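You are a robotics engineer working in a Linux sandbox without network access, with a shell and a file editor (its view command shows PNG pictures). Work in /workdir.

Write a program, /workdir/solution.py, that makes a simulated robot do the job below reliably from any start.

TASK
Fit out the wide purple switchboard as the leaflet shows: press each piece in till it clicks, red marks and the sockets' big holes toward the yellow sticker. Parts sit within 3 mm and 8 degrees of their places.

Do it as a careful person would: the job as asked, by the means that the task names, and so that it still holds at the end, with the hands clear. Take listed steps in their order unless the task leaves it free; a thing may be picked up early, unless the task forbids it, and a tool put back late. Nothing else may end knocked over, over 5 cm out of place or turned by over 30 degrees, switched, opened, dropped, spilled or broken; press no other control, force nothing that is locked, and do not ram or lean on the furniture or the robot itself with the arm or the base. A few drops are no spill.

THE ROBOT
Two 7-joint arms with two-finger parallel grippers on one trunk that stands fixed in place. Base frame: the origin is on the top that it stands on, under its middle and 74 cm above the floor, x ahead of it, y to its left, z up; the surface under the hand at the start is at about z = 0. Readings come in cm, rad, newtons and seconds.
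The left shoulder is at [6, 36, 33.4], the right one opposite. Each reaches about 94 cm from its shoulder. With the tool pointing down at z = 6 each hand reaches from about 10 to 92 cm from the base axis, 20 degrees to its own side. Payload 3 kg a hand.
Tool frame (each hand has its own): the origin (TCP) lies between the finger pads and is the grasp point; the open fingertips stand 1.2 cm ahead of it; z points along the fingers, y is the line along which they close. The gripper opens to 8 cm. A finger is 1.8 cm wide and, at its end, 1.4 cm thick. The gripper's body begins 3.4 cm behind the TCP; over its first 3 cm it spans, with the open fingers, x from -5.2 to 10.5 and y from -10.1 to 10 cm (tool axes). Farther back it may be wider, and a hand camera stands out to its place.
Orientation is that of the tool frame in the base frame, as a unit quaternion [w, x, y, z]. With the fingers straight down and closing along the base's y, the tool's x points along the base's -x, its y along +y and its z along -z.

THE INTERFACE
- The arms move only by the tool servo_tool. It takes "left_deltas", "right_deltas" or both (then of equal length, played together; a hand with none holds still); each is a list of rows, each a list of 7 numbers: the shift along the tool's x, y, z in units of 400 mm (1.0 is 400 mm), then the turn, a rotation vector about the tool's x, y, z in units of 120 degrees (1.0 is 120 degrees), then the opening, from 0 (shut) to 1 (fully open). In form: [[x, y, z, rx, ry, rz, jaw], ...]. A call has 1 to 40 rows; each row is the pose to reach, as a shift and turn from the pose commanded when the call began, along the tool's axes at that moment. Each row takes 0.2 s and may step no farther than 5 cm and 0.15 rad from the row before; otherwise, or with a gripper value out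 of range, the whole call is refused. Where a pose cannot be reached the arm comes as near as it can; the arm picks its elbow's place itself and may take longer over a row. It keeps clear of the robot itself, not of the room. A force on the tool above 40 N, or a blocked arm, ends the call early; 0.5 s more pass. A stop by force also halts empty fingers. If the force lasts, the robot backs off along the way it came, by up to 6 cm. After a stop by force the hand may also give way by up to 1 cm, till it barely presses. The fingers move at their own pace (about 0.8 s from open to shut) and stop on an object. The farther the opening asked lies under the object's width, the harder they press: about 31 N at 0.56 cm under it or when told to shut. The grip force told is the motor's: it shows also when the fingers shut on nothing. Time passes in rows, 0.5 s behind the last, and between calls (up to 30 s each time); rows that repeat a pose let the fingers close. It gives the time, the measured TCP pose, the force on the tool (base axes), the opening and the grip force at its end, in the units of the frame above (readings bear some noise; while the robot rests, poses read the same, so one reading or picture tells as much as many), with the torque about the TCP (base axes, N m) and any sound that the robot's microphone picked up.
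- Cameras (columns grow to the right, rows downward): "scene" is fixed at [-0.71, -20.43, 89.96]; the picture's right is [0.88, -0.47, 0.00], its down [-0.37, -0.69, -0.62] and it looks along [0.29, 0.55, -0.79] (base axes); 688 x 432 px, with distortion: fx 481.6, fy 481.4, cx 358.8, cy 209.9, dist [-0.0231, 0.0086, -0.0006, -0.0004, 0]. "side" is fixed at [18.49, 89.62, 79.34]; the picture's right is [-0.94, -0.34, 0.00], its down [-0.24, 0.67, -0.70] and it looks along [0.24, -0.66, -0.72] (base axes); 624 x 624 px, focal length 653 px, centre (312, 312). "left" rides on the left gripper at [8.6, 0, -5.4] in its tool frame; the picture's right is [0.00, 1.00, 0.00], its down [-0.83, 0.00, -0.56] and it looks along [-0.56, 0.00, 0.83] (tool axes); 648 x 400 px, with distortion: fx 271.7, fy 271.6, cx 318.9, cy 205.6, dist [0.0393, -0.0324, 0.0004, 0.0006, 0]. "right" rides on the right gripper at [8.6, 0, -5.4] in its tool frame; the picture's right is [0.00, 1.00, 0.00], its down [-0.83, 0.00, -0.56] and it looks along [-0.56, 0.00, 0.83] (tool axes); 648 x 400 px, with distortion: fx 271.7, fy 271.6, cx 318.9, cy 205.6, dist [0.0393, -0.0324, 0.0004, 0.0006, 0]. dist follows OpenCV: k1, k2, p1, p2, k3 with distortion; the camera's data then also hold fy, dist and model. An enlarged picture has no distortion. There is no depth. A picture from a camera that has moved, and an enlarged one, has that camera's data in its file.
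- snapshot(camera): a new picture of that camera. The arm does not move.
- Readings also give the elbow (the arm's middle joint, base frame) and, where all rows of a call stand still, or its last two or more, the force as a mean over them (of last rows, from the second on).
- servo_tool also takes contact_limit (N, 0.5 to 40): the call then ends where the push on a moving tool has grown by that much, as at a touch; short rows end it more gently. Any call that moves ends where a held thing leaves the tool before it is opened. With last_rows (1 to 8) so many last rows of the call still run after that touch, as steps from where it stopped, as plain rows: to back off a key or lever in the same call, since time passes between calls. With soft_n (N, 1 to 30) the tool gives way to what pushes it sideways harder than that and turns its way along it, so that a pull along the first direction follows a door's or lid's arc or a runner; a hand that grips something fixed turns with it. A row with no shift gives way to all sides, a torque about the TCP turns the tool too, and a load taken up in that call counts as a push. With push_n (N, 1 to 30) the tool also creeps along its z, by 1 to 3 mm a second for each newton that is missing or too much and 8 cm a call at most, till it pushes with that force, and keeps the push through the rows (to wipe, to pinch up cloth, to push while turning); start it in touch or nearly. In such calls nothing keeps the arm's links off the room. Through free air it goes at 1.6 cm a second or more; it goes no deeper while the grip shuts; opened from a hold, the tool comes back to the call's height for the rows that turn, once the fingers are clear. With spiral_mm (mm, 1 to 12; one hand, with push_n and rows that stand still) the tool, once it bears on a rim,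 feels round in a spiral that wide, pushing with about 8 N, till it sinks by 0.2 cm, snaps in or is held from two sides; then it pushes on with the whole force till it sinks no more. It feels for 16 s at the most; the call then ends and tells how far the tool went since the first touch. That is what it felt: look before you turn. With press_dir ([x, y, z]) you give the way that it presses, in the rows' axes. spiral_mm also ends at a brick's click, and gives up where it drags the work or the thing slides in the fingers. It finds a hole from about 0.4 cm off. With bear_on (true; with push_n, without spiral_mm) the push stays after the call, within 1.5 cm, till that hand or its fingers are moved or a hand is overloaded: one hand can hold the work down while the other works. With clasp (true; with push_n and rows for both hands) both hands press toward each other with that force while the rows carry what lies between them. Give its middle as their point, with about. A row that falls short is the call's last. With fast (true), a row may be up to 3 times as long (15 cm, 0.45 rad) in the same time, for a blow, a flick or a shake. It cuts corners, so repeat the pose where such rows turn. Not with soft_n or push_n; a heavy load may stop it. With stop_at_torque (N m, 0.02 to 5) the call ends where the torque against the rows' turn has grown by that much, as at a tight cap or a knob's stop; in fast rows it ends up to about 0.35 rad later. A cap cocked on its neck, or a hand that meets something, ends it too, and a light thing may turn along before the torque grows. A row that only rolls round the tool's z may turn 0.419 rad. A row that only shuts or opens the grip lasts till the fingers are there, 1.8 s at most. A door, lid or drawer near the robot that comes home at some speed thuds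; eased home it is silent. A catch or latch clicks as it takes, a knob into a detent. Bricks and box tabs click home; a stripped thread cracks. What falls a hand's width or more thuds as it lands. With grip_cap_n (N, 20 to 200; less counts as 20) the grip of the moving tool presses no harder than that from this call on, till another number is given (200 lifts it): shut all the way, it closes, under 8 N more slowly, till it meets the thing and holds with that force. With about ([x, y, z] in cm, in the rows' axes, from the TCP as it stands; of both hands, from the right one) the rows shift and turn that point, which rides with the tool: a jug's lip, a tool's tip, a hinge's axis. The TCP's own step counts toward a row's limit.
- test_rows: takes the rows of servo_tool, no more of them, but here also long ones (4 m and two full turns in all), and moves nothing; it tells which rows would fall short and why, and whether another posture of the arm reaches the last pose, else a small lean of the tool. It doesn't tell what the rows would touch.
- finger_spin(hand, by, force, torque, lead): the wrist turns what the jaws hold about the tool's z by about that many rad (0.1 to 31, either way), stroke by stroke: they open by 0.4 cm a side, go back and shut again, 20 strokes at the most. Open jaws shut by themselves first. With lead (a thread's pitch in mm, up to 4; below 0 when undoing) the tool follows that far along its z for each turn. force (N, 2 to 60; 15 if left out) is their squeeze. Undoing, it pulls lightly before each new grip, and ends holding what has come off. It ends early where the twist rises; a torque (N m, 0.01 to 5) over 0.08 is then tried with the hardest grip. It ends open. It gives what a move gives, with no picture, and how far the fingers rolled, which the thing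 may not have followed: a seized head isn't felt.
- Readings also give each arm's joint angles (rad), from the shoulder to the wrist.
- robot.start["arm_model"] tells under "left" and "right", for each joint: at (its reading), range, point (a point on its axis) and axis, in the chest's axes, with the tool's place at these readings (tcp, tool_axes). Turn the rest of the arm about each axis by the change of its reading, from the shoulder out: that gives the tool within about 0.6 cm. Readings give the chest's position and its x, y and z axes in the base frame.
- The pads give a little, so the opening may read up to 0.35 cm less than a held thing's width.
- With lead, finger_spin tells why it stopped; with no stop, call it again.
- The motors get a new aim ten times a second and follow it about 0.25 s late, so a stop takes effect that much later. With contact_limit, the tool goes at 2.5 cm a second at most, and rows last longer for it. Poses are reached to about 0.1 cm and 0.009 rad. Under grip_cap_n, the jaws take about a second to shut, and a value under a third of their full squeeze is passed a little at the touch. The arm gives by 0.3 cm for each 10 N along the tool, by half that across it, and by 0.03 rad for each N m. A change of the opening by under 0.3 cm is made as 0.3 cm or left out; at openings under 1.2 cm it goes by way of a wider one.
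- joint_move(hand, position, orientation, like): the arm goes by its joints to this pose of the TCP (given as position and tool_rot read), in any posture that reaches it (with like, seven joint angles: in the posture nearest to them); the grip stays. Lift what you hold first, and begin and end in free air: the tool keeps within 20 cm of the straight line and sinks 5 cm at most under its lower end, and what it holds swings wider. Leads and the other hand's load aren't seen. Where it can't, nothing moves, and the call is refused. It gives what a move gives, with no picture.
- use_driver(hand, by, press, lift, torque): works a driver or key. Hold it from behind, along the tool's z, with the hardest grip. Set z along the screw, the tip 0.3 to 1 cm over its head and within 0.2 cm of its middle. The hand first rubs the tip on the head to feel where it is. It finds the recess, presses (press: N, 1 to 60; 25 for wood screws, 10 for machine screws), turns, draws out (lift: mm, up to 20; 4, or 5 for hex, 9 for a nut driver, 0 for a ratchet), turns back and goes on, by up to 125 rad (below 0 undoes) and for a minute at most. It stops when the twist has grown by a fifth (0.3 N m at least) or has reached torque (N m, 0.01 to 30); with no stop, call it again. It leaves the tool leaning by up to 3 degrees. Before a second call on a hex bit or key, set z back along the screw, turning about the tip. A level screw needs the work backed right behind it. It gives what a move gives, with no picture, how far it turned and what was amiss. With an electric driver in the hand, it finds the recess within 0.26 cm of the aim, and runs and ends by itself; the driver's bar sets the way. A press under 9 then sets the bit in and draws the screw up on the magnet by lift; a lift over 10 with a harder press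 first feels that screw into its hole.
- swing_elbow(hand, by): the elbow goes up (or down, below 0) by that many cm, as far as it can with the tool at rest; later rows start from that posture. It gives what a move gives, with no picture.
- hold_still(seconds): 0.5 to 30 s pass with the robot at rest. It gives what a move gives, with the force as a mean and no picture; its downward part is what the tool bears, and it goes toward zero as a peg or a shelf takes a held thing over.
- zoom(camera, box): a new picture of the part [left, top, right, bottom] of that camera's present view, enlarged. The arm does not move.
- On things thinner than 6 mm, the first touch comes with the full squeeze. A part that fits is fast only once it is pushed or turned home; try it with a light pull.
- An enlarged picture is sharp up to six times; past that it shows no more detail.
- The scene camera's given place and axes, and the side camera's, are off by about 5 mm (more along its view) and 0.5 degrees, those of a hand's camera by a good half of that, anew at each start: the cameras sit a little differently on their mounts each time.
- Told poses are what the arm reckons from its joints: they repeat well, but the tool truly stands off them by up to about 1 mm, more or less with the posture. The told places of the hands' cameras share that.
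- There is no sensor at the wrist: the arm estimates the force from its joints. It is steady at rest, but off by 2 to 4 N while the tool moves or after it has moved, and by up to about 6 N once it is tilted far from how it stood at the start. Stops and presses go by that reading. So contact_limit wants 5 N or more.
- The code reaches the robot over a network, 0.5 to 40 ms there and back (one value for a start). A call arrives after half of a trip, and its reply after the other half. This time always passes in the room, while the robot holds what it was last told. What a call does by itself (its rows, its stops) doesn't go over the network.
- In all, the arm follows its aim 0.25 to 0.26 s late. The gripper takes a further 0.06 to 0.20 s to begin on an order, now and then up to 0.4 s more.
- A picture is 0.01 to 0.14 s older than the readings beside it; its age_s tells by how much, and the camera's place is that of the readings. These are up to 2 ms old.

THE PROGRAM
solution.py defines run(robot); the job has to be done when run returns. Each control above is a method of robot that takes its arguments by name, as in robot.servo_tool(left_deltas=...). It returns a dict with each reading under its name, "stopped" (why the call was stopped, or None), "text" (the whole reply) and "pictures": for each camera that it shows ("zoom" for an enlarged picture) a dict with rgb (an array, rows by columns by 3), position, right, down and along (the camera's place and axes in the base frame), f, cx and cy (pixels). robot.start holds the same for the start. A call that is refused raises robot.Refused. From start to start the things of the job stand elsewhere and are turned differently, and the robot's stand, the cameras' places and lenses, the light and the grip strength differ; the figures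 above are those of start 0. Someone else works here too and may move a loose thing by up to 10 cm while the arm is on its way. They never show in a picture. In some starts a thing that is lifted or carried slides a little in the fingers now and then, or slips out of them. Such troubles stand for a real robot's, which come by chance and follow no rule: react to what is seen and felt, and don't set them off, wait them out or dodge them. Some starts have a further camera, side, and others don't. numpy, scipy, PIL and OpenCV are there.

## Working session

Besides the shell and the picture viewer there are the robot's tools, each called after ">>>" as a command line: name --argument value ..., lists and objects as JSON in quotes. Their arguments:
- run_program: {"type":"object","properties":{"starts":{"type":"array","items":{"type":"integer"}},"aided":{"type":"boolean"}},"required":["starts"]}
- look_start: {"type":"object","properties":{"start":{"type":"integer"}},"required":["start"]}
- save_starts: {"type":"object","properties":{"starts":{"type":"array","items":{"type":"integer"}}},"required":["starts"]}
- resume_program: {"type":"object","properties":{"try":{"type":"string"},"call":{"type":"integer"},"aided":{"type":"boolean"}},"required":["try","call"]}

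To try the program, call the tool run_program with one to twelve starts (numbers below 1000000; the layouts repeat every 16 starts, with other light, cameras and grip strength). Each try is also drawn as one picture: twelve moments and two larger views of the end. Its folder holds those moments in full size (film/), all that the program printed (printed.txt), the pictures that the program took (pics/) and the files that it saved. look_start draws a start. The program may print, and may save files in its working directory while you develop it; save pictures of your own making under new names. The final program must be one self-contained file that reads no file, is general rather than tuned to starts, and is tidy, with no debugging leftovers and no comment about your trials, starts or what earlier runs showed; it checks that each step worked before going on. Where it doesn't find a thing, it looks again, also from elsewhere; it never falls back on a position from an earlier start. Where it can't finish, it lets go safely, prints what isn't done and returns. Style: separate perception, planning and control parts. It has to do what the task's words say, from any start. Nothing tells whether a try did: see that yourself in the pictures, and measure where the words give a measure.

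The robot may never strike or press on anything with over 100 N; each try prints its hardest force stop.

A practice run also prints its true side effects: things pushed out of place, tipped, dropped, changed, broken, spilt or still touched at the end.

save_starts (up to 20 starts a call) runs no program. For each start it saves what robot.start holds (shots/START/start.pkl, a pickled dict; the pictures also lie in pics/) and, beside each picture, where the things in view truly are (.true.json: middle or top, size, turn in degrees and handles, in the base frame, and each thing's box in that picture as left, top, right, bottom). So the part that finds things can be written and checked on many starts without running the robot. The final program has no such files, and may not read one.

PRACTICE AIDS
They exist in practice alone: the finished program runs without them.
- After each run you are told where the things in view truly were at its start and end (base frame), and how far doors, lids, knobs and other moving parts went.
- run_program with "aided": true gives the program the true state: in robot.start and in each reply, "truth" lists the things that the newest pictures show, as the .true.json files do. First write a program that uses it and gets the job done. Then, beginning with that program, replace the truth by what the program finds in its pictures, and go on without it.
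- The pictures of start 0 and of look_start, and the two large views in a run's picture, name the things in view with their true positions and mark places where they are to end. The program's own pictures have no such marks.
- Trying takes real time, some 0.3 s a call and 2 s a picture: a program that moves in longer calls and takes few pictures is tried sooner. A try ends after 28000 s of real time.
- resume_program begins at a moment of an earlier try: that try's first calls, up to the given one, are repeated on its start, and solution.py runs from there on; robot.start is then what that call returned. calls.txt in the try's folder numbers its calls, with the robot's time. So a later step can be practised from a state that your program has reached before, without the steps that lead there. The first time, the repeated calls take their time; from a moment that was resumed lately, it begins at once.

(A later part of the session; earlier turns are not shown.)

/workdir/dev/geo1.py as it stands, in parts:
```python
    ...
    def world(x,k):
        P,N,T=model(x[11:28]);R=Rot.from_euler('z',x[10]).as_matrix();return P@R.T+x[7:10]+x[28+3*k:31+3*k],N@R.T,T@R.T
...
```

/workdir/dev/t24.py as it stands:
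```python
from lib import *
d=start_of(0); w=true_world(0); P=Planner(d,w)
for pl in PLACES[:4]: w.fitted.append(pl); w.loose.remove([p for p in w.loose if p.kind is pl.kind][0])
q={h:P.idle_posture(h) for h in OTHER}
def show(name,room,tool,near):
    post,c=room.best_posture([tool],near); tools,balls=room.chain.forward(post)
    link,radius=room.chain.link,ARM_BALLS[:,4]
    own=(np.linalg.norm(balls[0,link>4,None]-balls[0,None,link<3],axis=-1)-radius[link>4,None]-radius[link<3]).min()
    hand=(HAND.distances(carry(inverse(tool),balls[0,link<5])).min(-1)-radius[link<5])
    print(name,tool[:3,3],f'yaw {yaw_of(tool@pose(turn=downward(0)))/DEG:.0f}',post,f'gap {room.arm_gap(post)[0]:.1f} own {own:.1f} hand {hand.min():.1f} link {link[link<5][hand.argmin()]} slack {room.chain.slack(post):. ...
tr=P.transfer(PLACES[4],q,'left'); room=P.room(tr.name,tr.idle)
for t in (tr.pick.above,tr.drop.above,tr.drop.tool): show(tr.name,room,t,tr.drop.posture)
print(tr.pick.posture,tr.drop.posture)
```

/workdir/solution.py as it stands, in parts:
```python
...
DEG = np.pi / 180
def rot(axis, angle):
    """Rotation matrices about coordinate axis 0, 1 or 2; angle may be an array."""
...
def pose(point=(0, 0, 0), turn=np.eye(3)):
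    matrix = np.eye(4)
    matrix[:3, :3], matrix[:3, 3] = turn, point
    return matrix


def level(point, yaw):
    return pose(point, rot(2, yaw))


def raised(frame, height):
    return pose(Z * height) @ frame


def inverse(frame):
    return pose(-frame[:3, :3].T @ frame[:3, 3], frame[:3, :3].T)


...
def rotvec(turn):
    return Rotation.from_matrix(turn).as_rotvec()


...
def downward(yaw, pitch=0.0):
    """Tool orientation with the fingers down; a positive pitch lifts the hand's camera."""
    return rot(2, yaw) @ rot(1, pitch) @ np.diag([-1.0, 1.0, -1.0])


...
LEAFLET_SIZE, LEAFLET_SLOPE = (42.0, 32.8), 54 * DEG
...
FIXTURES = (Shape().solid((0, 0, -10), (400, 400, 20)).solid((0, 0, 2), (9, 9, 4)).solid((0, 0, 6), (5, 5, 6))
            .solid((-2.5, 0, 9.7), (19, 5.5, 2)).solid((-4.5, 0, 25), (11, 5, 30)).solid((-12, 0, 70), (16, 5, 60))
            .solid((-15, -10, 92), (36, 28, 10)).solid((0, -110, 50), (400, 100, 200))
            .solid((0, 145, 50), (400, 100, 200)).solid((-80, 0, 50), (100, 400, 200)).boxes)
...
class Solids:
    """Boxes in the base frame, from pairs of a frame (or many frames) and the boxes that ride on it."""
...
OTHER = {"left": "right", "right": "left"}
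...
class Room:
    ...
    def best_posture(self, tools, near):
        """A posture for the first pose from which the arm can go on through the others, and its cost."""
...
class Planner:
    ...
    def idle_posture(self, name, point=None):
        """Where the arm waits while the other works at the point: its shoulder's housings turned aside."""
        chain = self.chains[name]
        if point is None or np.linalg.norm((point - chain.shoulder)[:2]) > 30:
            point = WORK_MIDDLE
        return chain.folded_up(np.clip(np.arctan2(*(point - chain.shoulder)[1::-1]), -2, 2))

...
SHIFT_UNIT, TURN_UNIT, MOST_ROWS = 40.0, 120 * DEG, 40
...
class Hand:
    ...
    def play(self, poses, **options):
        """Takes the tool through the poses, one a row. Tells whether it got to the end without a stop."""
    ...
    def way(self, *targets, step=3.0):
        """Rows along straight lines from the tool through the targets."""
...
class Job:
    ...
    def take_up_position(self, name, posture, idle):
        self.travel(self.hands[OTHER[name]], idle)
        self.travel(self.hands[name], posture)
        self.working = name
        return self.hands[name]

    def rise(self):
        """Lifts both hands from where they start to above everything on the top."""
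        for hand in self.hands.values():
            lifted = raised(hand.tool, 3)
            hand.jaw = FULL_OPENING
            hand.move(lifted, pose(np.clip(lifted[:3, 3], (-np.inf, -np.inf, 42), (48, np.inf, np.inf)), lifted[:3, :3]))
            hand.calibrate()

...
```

```bash
cd /workdir; cat dev/xbase.py dev/x_survey.py | head -100; cat dev/truth.py
```

```text
import pickle,time
np.set_printoptions(precision=3,suppress=True,linewidth=170)
def desc(F): return f'{F[:3,3]} yaw {yaw_of(F)/DEG:.2f} tilt {tilt_of(F)/DEG:.2f}'
class XR:
    def __init__(s,robot):
        s.robot=robot; s.r=robot.start; s.jaw={h:min(1,s.r[h+'_opening']/8) for h in('left','right')}; s.log={}; s.M={h:np.eye(4) for h in s.jaw}
    def pose(s,h):
        q=s.r[h+'_tool_rot']; return pose(s.r[h+'_position'],Rotation.from_quat([*q[1:],q[0]]).as_matrix())
    def show(s,h,tag=''):
        r=s.r
        extra=[l for l in r['text'].split('\n') if not l.startswith(('left','right','chest','time'))]
        print(tag,h,'t',r['time'],r[h+'_position'],'F',r[h+'_wrist_force'],'T',r[h+'_wrist_torque'],'open',r[h+'_opening'],r[h+'_gripper_force'],r['stopped'],extra)
    def shift(s,h,D,jaw=None,step=3.,hold=1,tag='',**kw):
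        if jaw is not None: s.jaw[h]=jaw/8
        d=D[:3,3]; rv=rotvec(D[:3,:3])
        n=int(max(np.linalg.norm(d)/step,np.linalg.norm(rv)/.13))+1
        rows=[[*(d*min(k,n)/n/40),*(rv*min(k,n)/n/np.radians(120)),s.jaw[h]] for k in range(1,n+1+hold)]
        s.r=s.robot.servo_tool(**{h+'_deltas':[[float(v) for v in x] for x in rows]},**kw); s.show(h,tag)
    def move(s,h,T,**kw): s.shift(h,inverse(s.pose(h))@T,**kw)
    def look(s,h,P,name=None,pad=8):
        T=s.pose(h); C=T@CAMERA@s.M[h]; L=carry(inverse(C),np.atleast_2d(P)); u=L[:,:2]/L[:,2:]*271.7+(318.9,205.6)
        c=(u.min(0)+u.max(0))/2; e=(u.max(0)-u.min(0))/2+pad; k=min(1,max(e[0]/324,e[1]/200,1/6)); e=np.array([324,200])*k; c=np.clip(c,e,(648,400)-e)
        s.r={**s.r,**s.robot.zoom(camera=h,box=[int(round(v)) for v in(*(c-e),*(c+e))])}; p=s.r['pictures']['zoom']
        if name:
            cv2.imwrite(name+'.png',p['rgb'][...,::-1]); d={k:v for k,v in p.items() if k!='rgb'}; d['cam']=h; d['opening']=s.r[h+'_opening']; d['truth']=s.r.get('truth'); s.log[name]=d; pickle.dump(s.log,open('log.pkl','wb'))
        return View(p,s.M[h])
    def calib(s,h):
        T=s.pose(h); views=[s.look(h,carry(T,grid((-1,1),(sd*3.8,sd*5.4),(-.7,1.2)))) for sd in(-1,1)]
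        T=views[0].told@inverse(CAMERA); S=pad_shape(s.r[h+'_opening']); doubt=[.3,.3,.3,.004,.004,.004]
        shifts=grid(span(.8,.1),span(.8,.1),[0])@views[0].told[:3,:3].T
        best=max((refine(S,F,views,doubt,[.25,.15,.08,.04,.04],prior=T) for F in sweep(S,[T],shifts,views,.1,keep=3)),key=lambda f:f.support)
        M=inverse(views[0].told)@T@inverse(best.frame)@views[0].told; s.M[h]=M
        print('calib',M[:3,3],rotvec(M[:3,:3])/DEG,best.support,best.seen)
    def corners(s,k,F,m=.5): return carry(F,grid((-k.size[0]/2-m,k.size[0]/2+m),(-k.size[1]/2-m,k.size[1]/2+m),(0,k.top)))
    def pick(s,h,k,p,yaw,gy,name,lift=12):
        F=level((*p,0),yaw*DEG); G=inverse(pose(Z*(k.top+(.4 if k not in(KNOB,FUSE) else 0.2)),downward(gy*DEG)))
        w=k.size[1 if gy%180==0 else 0]
        s.move(h,raised(F@inverse(G),8),jaw=min(8,w+1.6),hold=2)
        v=s.look(h,s.corners(k,F),name+'_pre')
        f=refine(k.shape,F,[v],[.5,.5,.1,.01,.01,.1],[.3,.2,.15,.08,.05]); print(name,desc(f.frame),f.support)
        F=level(f.frame[:3,3],yaw_of(f.frame))
        s.move(h,F@inverse(G),hold=2); s.shift(h,np.eye(4),jaw=0,tag='grip'); s.move(h,raised(s.pose(h),lift))
        return G
    def measure(s,h,k,G,B,pl,name):
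        T=s.pose(h); op=s.r[h+'_opening']
        v=s.look(h,s.corners(k,T@G),name+'_h'); T=v.told@inverse(CAMERA); sc=[(T,finger_boxes(op))]
        shifts=grid(span(.6,.15),[0],span(.6,.15))@T[:3,:3].T
        f=max([refine(k.shape,F,[v],[.5,.1,.5,.03,.15,.03],[.25,.15,.08,.04,.04],sc,axes=T[:3,:3],prior=T@G) for F in sweep(k.shape,[T@G],shifts,[v],.15,sc,keep=3)],key=lambda f:f.support)
        G=inverse(T)@f.frame
        v=s.look(h,carry(B,np.array([*pl.point[:2],0])+grid((-5,5),(-5,5),[0])),name+'_b'); T=v.told@inverse(CAMERA)
        sc=[(T,finger_boxes(op)),(T@G,k.shape.boxes)]+[(B@pose(q.point),q.kind.shape.boxes) for q in s.done]
        b=refine(BOARD,B,[v],[.5,.5,.5,.01,.01,.02],[.3,.15,.08,.05,.04],sc)
        E=inverse(b.frame@pose(pl.point))@T@G
        print(name,'hand',round(f.support,2),'board',desc(b.frame),round(b.support,2),round(b.seen),'ERR',E[:3,3],rotvec(E[:3,:3])/DEG)
        return T,G,b.frame,E
    done=[]

import pickle,time
np.set_printoptions(precision=3,suppress=True,linewidth=170)
def run(robot):
    hands={n:Hand(robot,n) for n in OTHER}; P=Planner(robot.start,World()); log={}
    def keep(name,v,h):
        cv2.imwrite(name+'.png',v.rgb[...,::-1].astype(np.uint8)); log[name]=dict(told=v.told,focal=v.focal,middle=v.middle,mount=h.mount,tool=h.tool,opening=h.opening,hand=h.name); pickle.dump(log,open('log.pkl','wb'))
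    def travel(name,goal):
        h=hands[name]
        if abs(h.posture-goal).max()<.05: return
        room=P.room(name,hands[OTHER[name]].posture)
        for path in itertools.islice(room.paths(h.posture,goal,bulk_of(8)),4):
            try:
                for q in path:
                    t0=time.time(); h.jump(q,room.chain.forward(q)[0][0])
                return
            except robot.Refused as e: print('refused',e)
        print('NO PATH',name)
    for h in hands.values():
        x,y,z=h.tool[:3,3]
        h.move(pose((x,y,z+3),h.tool[:3,:3]),pose((min(x,48),y,max(z+3,42)),h.tool[:3,:3]))
        t0=time.time(); h.calibrate(); print('mount',h.name,h.mount[:3,3],rotvec(h.mount[:3,:3])/DEG,time.time()-t0)
    for k,pt in enumerate([(32,-6,52),(32,42,52)]):
        name,q,idle=P.viewpoint(np.array(pt,float),{n:h.posture for n,h in hands.items()})
        travel(OTHER[name],idle); travel(name,q); h=hands[name]
        t0=time.time()
        for i,v in enumerate(h.look_all_over()): keep(f'v{k}_{i}',v,h)

    D={0: ([47.6, 9.3, 25.7], [[0.0, 0.588, -0.809, 52.25], [-1.0, 0.0, -0.0, 24.5], [0.0, 0.809, 0.588, 0.0], [0.0, 0.0, 0.0, 1.0]]), 1: ([54.1, 1.3, 25.4], [[0.017, 0.588, -0.809, 45.251], [-1.0, 0.01, -0.014, 6.132], [0.0, 0.809, 0.588, 0.0], [0.0, 0.0, 0.0, 1.0]]), 2: ([57.1, 6.1, 32.9], [[0.0, 0.588, -0.809, 52.55], [-1.0, 0.0, -0.0, 34.0], [0.0, 0.809, 0.588, 0.0], [0.0, 0.0, 0.0, 1.0]]), 3: ([62.3, -11.0, 35.8], [[0.0, 0.588, -0.809, 52.25], [-1.0, 0.0, -0.0, 14.5], [0.0, 0.809, 0.588, 0.0], [0.0, 0.0, 0.0, 1.0]]), 4: ([58.2, -7.0, 30.4], [[0.0, 0.588, -0.809, 47.25], [-1.0, 0.0, -0.0, 9.5], [0.0, 0.809, 0.588, 0.0], [0.0, 0.0, 0.0, 1.0]]), 5: ([55.7, 5.3, 30.0], [[0.052, 0.587, -0.808, 50.463], [-0.999, 0.031, -0.042, 18.995], [0.0, 0.809, 0.588, 0.0],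 [0.0, 0.0, 0.0, 1.0]]), 6: ([55.5, 10.0, 33.5], [[0.0, 0.588, -0.809, 52.25], [-1.0, 0.0, -0.0, 24.5], [0.0, 0.809, 0.588, 0.0], [0.0, 0.0, 0.0, 1.0]]), 7: ([62.2, -3.9, 25.6], [[0.0, 0.588, -0.809, 52.25], [-1.0, 0.0, -0.0, 14.5], [0.0, 0.809, 0.588, 0.0], [0.0, 0.0, 0.0, 1.0]]), 8: ([55.4, 8.4, 33.9], [[0.0, 0.588, -0.809, 52.25], [-1.0, 0.0, -0.0, 14.5], [0.0, 0.809, 0.588, 0.0], [0.0, 0.0, 0.0, 1.0]]), 9: ([57.7, -10.0, 27.7], [[0.0, 0.588, -0.809, 51.55], [-1.0, 0.0, -0.0, 6.1], [0.0, 0.809, 0.588, 0.0], [0.0, 0.0, 0.0, 1.0]]), 10: ([61.0, 6.5, 33.8], [[0.0, 0.588, -0.809, 52.25], [-1.0, 0.0, -0.0, 24.5], [0.0, 0.809, 0.588, 0.0], [0.0, 0.0, 0.0, 1.0]]), 11: ([62.4, -17.0, 29.0], [[-0.035, 0.587, -0.809, 51.756], [-0.999, -0.021, 0.028, 11.837], [0.0, 0.809, 0.588, 0.0], [0.0, 0.0, 0.0, 1.0]]), 12: ([56.2, 4.5, 26.8], [[0.0, 0.588, -0.809, 47.25], [-1.0, 0.0, -0.0, 9.5], [0.0, 0.809, 0.588, 0.0], [0.0, 0.0, 0.0, 1.0]]), 13: ([60.2, -7.4, 28.2], [[0.0, 0.588, -0.809, 47.25], [-1.0, 0.0, -0.0, 9.5], [0.0, 0.809, 0.588, 0.0], [0.0, 0.0, 0.0, 1.0]]), 14: ([48.0, -7.0, 26.1], [[0.0, 0.588, -0.809, 47.25], [-1.0, 0.0, -0.0, 9.5], [0.0, 0.809, 0.588, 0.0], [0.0, 0.0, 0.0, 1.0]]), 15: ([61.4, -0.8, 31.5], [[-0.017, 0.588, -0.809, 51.551], [-1.0, -0.01, 0.014, 15.068], [0.0, 0.809, 0.588, 0.0], [0.0, 0.0, 0.0, 1.0]])}
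    L=np.array(min(D.values(),key=lambda e:np.linalg.norm(np.array(e[0])-robot.start['right_position']))[1])
    room=P.room(name,idle); q,c=room.best_posture([pose((36,L[1,3]-5,36),downward(0,-0.1))],h.posture)
    travel(name,q); keep('leaf',h.look(carry(L,grid((-21,21),(0,33),[0]))),h); keep('above',h.look(carry(L,grid((10,21),(0,14),[0]))),h)
import json,glob
def things(s):
    d={}
    for f in glob.glob(f'/workdir/shots/{s}/pics/*.true.json'):
        for t in json.load(open(f))['things']: d[(t['name'],tuple(t['centre']))]=t
    return [d[k] for k in sorted(d)]
```

```bash
cd /workdir; cat > dev/x_clear.py <<'EOF'

import pickle,time
np.set_printoptions(precision=2,suppress=True,linewidth=170)
def run(robot):
    job=Job(robot); job.rise(); P=job.planner
    def rows_to(h,poses):
        steps=inverse(h.tool)@np.array(poses)
        return np.c_[steps[:,:3,3]/SHIFT_UNIT,rotvec(steps[:,:3,:3])/TURN_UNIT,np.full(len(steps),.88)].tolist()
    def go(name,tool,idle):
        room=P.room(name,idle); room.large=Solids([(np.eye(4),FIXTURES)]); q,c=room.best_posture([tool],job.hands[name].posture)
        job.take_up_position(name,q,idle); return job.hands[name]
    job.world.leaflets=[level((62,24,0),-np.pi/2)@pose(-Y*9.65,rot(0,LEAFLET_SLOPE))]
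    pt=np.array([20,27,0.])
    h=go('right',pose((26,20,30),downward(20*DEG)),P.idle_posture('left',pt))
    for yaw in (20,110):
        t=time.time()
        poses=[pose((20,27,z),downward(yaw*DEG)) for z in (25,20,16,14,13,12,11,10,8,6,4,2)]
        r=robot.test_rows(right_deltas=rows_to(h,poses)); print(time.time()-t,{k:v for k,v in r.items() if k!='pictures'})
    h=go('left',pose((40,35,25),downward(0)),P.idle_posture('right'))
    for yaw in (0,180):
        t=time.time()
        poses=[pose((x,33,14),downward(yaw*DEG)) for x in (42,40,38,36,34,32,30,28,26,24,22,20)]
        r=robot.test_rows(left_deltas=rows_to(h,poses)); print(time.time()-t,r['text'])
EOF
cat src/*.py dev/x_clear.py > solution.py; cd dev; sed -i 's/own=(np.linalg.norm(balls\[0,link>4,None\]-balls\[0,None,link<3\],axis=-1)/own=(cdist(balls[0,link>4],balls[0,link<3])/' t24.py; python3 t24.py
```

```text
left [47.3 49.3 14. ] yaw -97 [ 0.525  0.048 -0.824  2.62   0.075  0.49  -2.058] gap 12.1 own 12.1 hand 22.5 link 2 slack 0.42
left [34.082 33.099 14.   ] yaw -93 [ 1.139 -1.178 -1.422  2.97  -1.355  1.209 -0.666] gap 4.5 own 4.5 hand 8.1 link 2 slack 0.07
left [34.082 33.099  6.7  ] yaw -93 [ 0.616  0.338 -0.673  2.583 -2.506 -0.355  0.884] gap 10.6 own 12.5 hand 11.2 link 0 slack 0.22
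[ 0.525  0.048 -0.824  2.62   0.075  0.49  -2.058] [ 1.139 -1.178 -1.422  2.97  -1.355  1.209 -0.666]
```

>>> run_program --starts '[0]'

```text
start 0: the program ran to its end; ended at 16 s after 12 calls; force stops 0; side effects: none; picture: runs/017_start0/film.png
truly, at the start (base frame, cm): wide purple switchboard middle [37.7, 25.7, 2.5], turned -93.0 degrees; clip-in switch middle [21.5, 39.4, 1.1], turned 59.0 degrees; clip-in switch middle [47.3, 49.3, 1.1], turned -97.0 degrees; clip-in switch middle [23.5, 32.2, 1.1], turned 116.0 degrees; clip-in switch middle [15.0, 25.2, 1.1], turned -74.0 degrees; clip-in switch middle [34.8, 48.4, 1.1], turned -159.0 degrees; clip-in blank middle [59.0, 53.4, 0.9], turned -113.0 degrees; neon indicator middle [21.4, 17.1, 1.1], turned 142.0 degrees; clip-in socket middle [25.5, 2.1, 0.8], turned 50.0 degrees; clip-in socket middle [36.7, 4.8, 0.8], turned 32.0 degrees; fan regulator middle [10.4, 9.7, 2.0], turned 147.0 degrees; fuse holder middle [45.2, -4.4, 0.9], turned 110.0 degrees; regulator knob middle [21.8, 25.5, 0.9], turned -139.0 degrees; blue fuse middle [23.3, 11.0, 1.4], turned -75.0 degrees; switchboard leaflet middle [61.9, 24.5, 13.3], turned -90.0 degrees; yellow lamp dome middle [44.0, -15.0, 2.9], turned -90.0 degrees
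truly, at the end (base frame, cm): wide purple switchboard middle [37.7, 25.7, 2.5], turned -93.0 degrees; clip-in switch middle [21.5, 39.4, 1.1], turned 59.0 degrees; clip-in switch middle [47.3, 49.3, 1.1], turned -97.0 degrees; clip-in switch middle [23.5, 32.2, 1.1], turned 116.0 degrees; clip-in switch middle [15.0, 25.2, 1.1], turned -74.0 degrees; clip-in switch middle [34.8, 48.4, 1.1], turned -159.0 degrees; clip-in blank middle [59.0, 53.4, 0.9], turned -113.0 degrees; neon indicator middle [21.4, 17.1, 1.1], turned 142.0 degrees; clip-in socket middle [25.5, 2.1, 0.8], turned 50.0 degrees; clip-in socket middle [36.7, 4.8, 0.8], turned 32.0 degrees; fan regulator middle [10.4, 9.7, 2.0], turned 147.0 degrees; fuse holder middle [45.2, -4.4, 0.9], turned 110.0 degrees; regulator knob middle [21.8, 25.5, 0.9], turned -139.0 degrees; blue fuse middle [23.3, 11.0, 1.4], turned -75.0 degrees; switchboard leaflet middle [61.9, 24.5, 13.3], turned -90.0 degrees; long side middle [50.0, 66.0, 2.0], turned -2.0 degrees
0.2433762550354004 {'stopped': None, 'text': "right hand would fall short: row 7, 8, 9, 10, 11, 12 (row 7: the arm would meet the robot's body; short by 0.7 cm and 0.0 rad; no clear posture reaches the last pose from here; it does with the tool turned by [-0.087, 0.244, 0.0] rad about the base axes)", 'right hand would fall short': "row 7, 8, 9, 10, 11, 12 (row 7: the arm would meet the robot's body; short by 0.7 cm and 0.0 rad; no clear posture reaches the last pose from here; it does with the tool turned by [-0.087, 0.244, 0.0] rad about the base axes)"}
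0.07467889785766602 {'stopped': None, 'text': 'every row is in reach', 'every row is in reach': ''}
0.19762611389160156 left hand would fall short: row 6, 7, 8, 9, 10, 11, 12 (row 6: the arm would meet the robot's body; short by 0.4 cm and 0.0 rad; no clear posture reaches the last pose from here)
0.3991270065307617 left hand would fall short: row 6, 7, 8, 9, 10, 11, 12 (row 6: the arm would meet the robot's body; short by 1.6 cm and 0.0 rad; another posture of the arm reaches the last pose)
```

```bash
cd /workdir; cat > dev/x_clear.py <<'EOF'

import pickle,time
np.set_printoptions(precision=2,suppress=True,linewidth=170)
def run(robot):
    job=Job(robot); job.rise(); P=job.planner; out=[]
    def rows_to(h,poses):
        steps=inverse(h.tool)@np.array(poses)
        return np.c_[steps[:,:3,3]/SHIFT_UNIT,rotvec(steps[:,:3,:3])/TURN_UNIT,np.full(len(steps),.88)].tolist()
    def go(name,tool,idle):
        room=P.room(name,idle); q,c=room.best_posture([tool],job.hands[name].posture)
        if q is None or c==np.inf: return None
        job.take_up_position(name,q,idle); return job.hands[name]
    job.world.leaflets=[level((66,24,0),-np.pi/2)@pose(-Y*9.65,rot(0,LEAFLET_SLOPE))]
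    job.world.board=level((35,20,5),-np.pi/2)
    rng=np.random.default_rng(int(robot.start['right_position'][0]*100))
    S=P.chains['left'].shoulder
    for k in range(70):
        name='left' if k<35 else 'right'
        th=(rng.uniform(-70,40) if name=='left' else rng.uniform(-80,-5))*DEG; z=rng.choice([9,9,11,14,14,20]); yaw=rng.uniform(0,360)*DEG; pitch=rng.choice([0,0,0,-30,30])*DEG
        d=np.array([np.cos(th),np.sin(th),0]); a=pose(S*(1,1,0)+d*36+Z*z,downward(yaw,pitch)); b=pose(S*(1,1,0)+d*10+Z*z,downward(yaw,pitch))
        try:
            h=go(name,raised(a,max(0,14-z)),P.idle_posture(OTHER[name],S+d*18))
            if h is None: continue
            h.play(h.way(a)); way=h.way(b,step=1.)
            t=robot.test_rows(**{name+'_deltas':rows_to(h,way)})['text']
            m=__import__('re').search(r'\(row (\d+):',t)
            if not m: continue
            n=int(m[1]); ok=h.play(way[:n+1]+[way[min(n,len(way)-1)]])
            out.append(dict(name=name,q=h.posture,other=job.hands[OTHER[name]].posture,tool=h.tool,text=t,ok=ok,goal=way[min(n,len(way)-1)],opening=h.opening)); pickle.dump((out,robot.start),open('clear.pkl','wb'))
            h.play(h.way(a,raised(a,max(0,14-z))))
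        except (Setback,robot.Refused) as e: print(k,e)
EOF
cat src/*.py dev/x_clear.py > solution.py
```

```text
(no output)
```

>>> run_program --starts '[0,3]' --aided true

```text
start 0: the program ran to its end; ended at 782 s after 396 calls; force stops 0; side effects: none; picture: runs/018_start0/film.png
truly, at the start (base frame, cm): wide purple switchboard middle [37.7, 25.7, 2.5], turned -93.0 degrees; clip-in switch middle [21.5, 39.4, 1.1], turned 59.0 degrees; clip-in switch middle [47.3, 49.3, 1.1], turned -97.0 degrees; clip-in switch middle [23.5, 32.2, 1.1], turned 116.0 degrees; clip-in switch middle [15.0, 25.2, 1.1], turned -74.0 degrees; clip-in switch middle [34.8, 48.4, 1.1], turned -159.0 degrees; clip-in blank middle [59.0, 53.4, 0.9], turned -113.0 degrees; neon indicator middle [21.4, 17.1, 1.1], turned 142.0 degrees; clip-in socket middle [25.5, 2.1, 0.8], turned 50.0 degrees; clip-in socket middle [36.7, 4.8, 0.8], turned 32.0 degrees; fan regulator middle [10.4, 9.7, 2.0], turned 147.0 degrees; fuse holder middle [45.2, -4.4, 0.9], turned 110.0 degrees; regulator knob middle [21.8, 25.5, 0.9], turned -139.0 degrees; blue fuse middle [23.3, 11.0, 1.4], turned -75.0 degrees; switchboard leaflet middle [61.9, 24.5, 13.3], turned -90.0 degrees; yellow lamp dome middle [44.0, -15.0, 2.9], turned -90.0 degrees
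truly, at the end (base frame, cm): wide purple switchboard middle [37.4, 22.1, 2.5], turned -101.0 degrees; clip-in switch middle [21.5, 39.4, 1.1], turned 59.0 degrees; clip-in switch middle [47.3, 49.3, 1.1], turned -97.0 degrees; clip-in switch middle [23.5, 32.2, 1.1], turned 116.0 degrees; clip-in switch middle [15.0, 25.2, 1.1], turned -74.0 degrees; clip-in switch middle [34.8, 48.4, 1.1], turned -159.0 degrees; clip-in blank middle [59.0, 53.4, 0.9], turned -113.0 degrees; neon indicator middle [21.4, 17.1, 1.1], turned 142.0 degrees; clip-in socket middle [25.5, 2.1, 0.8], turned 50.0 degrees; clip-in socket middle [36.4, 3.9, 0.8], turned 32.0 degrees; fan regulator middle [10.4, 9.7, 2.0], turned 147.0 degrees; fuse holder middle [45.2, -4.4, 0.9], turned 110.0 degrees; regulator knob middle [21.8, 25.5, 0.9], turned -139.0 degrees; blue fuse middle [23.3, 11.0, 1.4], turned -75.0 degrees; blue lamp dome middle [27.0, -15.0, 2.9], turned -90.0 degrees; red lamp dome middle [35.5, -15.0, 2.9], turned -90.0 degrees

start 3: the program ran to its end; ended at 770 s after 383 calls; force stops 0; side effects: none; picture: runs/018_start3/film.png
truly, at the start (base frame, cm): wide purple switchboard middle [35.8, 13.2, 2.5], turned -89.0 degrees; clip-in switch middle [17.4, 20.2, 1.1], turned -79.0 degrees; clip-in switch middle [17.0, 13.4, 1.1], turned 118.0 degrees; clip-in switch middle [47.7, 6.9, 1.1], turned -178.0 degrees; clip-in switch middle [39.6, 32.5, 1.1], turned -18.0 degrees; clip-in switch middle [20.0, 26.9, 1.1], turned -160.0 degrees; clip-in blank middle [54.3, 42.6, 0.9], turned 32.0 degrees; neon indicator middle [27.9, -5.4, 1.1], turned -93.0 degrees; clip-in socket middle [53.4, -15.2, 0.8], turned 55.0 degrees; clip-in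 socket middle [24.8, -12.5, 0.8], turned 1.0 degrees; fan regulator middle [39.7, -10.4, 2.0], turned 93.0 degrees; fuse holder middle [12.7, 1.0, 0.9], turned 117.0 degrees; regulator knob middle [47.0, -1.9, 0.9], turned 80.0 degrees; blue fuse middle [24.1, 10.2, 1.4], turned 147.0 degrees; switchboard leaflet middle [61.9, 14.5, 13.3], turned -90.0 degrees; long side middle [50.0, 56.0, 2.0], turned -2.0 degrees
truly, at the end (base frame, cm): wide purple switchboard middle [35.8, 13.2, 2.5], turned -89.0 degrees; clip-in switch middle [17.4, 20.2, 1.1], turned -79.0 degrees; clip-in switch middle [17.0, 13.4, 1.1], turned 118.0 degrees; clip-in switch middle [47.7, 6.9, 1.1], turned -178.0 degrees; clip-in switch middle [39.6, 32.5, 1.1], turned -18.0 degrees; clip-in switch middle [20.0, 26.9, 1.1], turned -160.0 degrees; clip-in blank middle [54.3, 42.6, 0.9], turned 32.0 degrees; neon indicator middle [27.9, -5.4, 1.1], turned -93.0 degrees; clip-in socket middle [53.4, -15.2, 0.8], turned 55.0 degrees; clip-in socket middle [24.8, -12.5, 0.8], turned 1.0 degrees; fan regulator middle [39.7, -10.4, 2.0], turned 93.0 degrees; fuse holder middle [12.7, 1.0, 0.9], turned 117.0 degrees; regulator knob middle [47.0, -1.9, 0.9], turned 80.0 degrees; blue fuse middle [24.1, 10.2, 1.4], turned 147.0 degrees; switchboard leaflet middle [61.9, 14.5, 13.3], turned -90.0 degrees; long side middle [50.0, 56.0, 2.0], turned -2.0 degrees
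```

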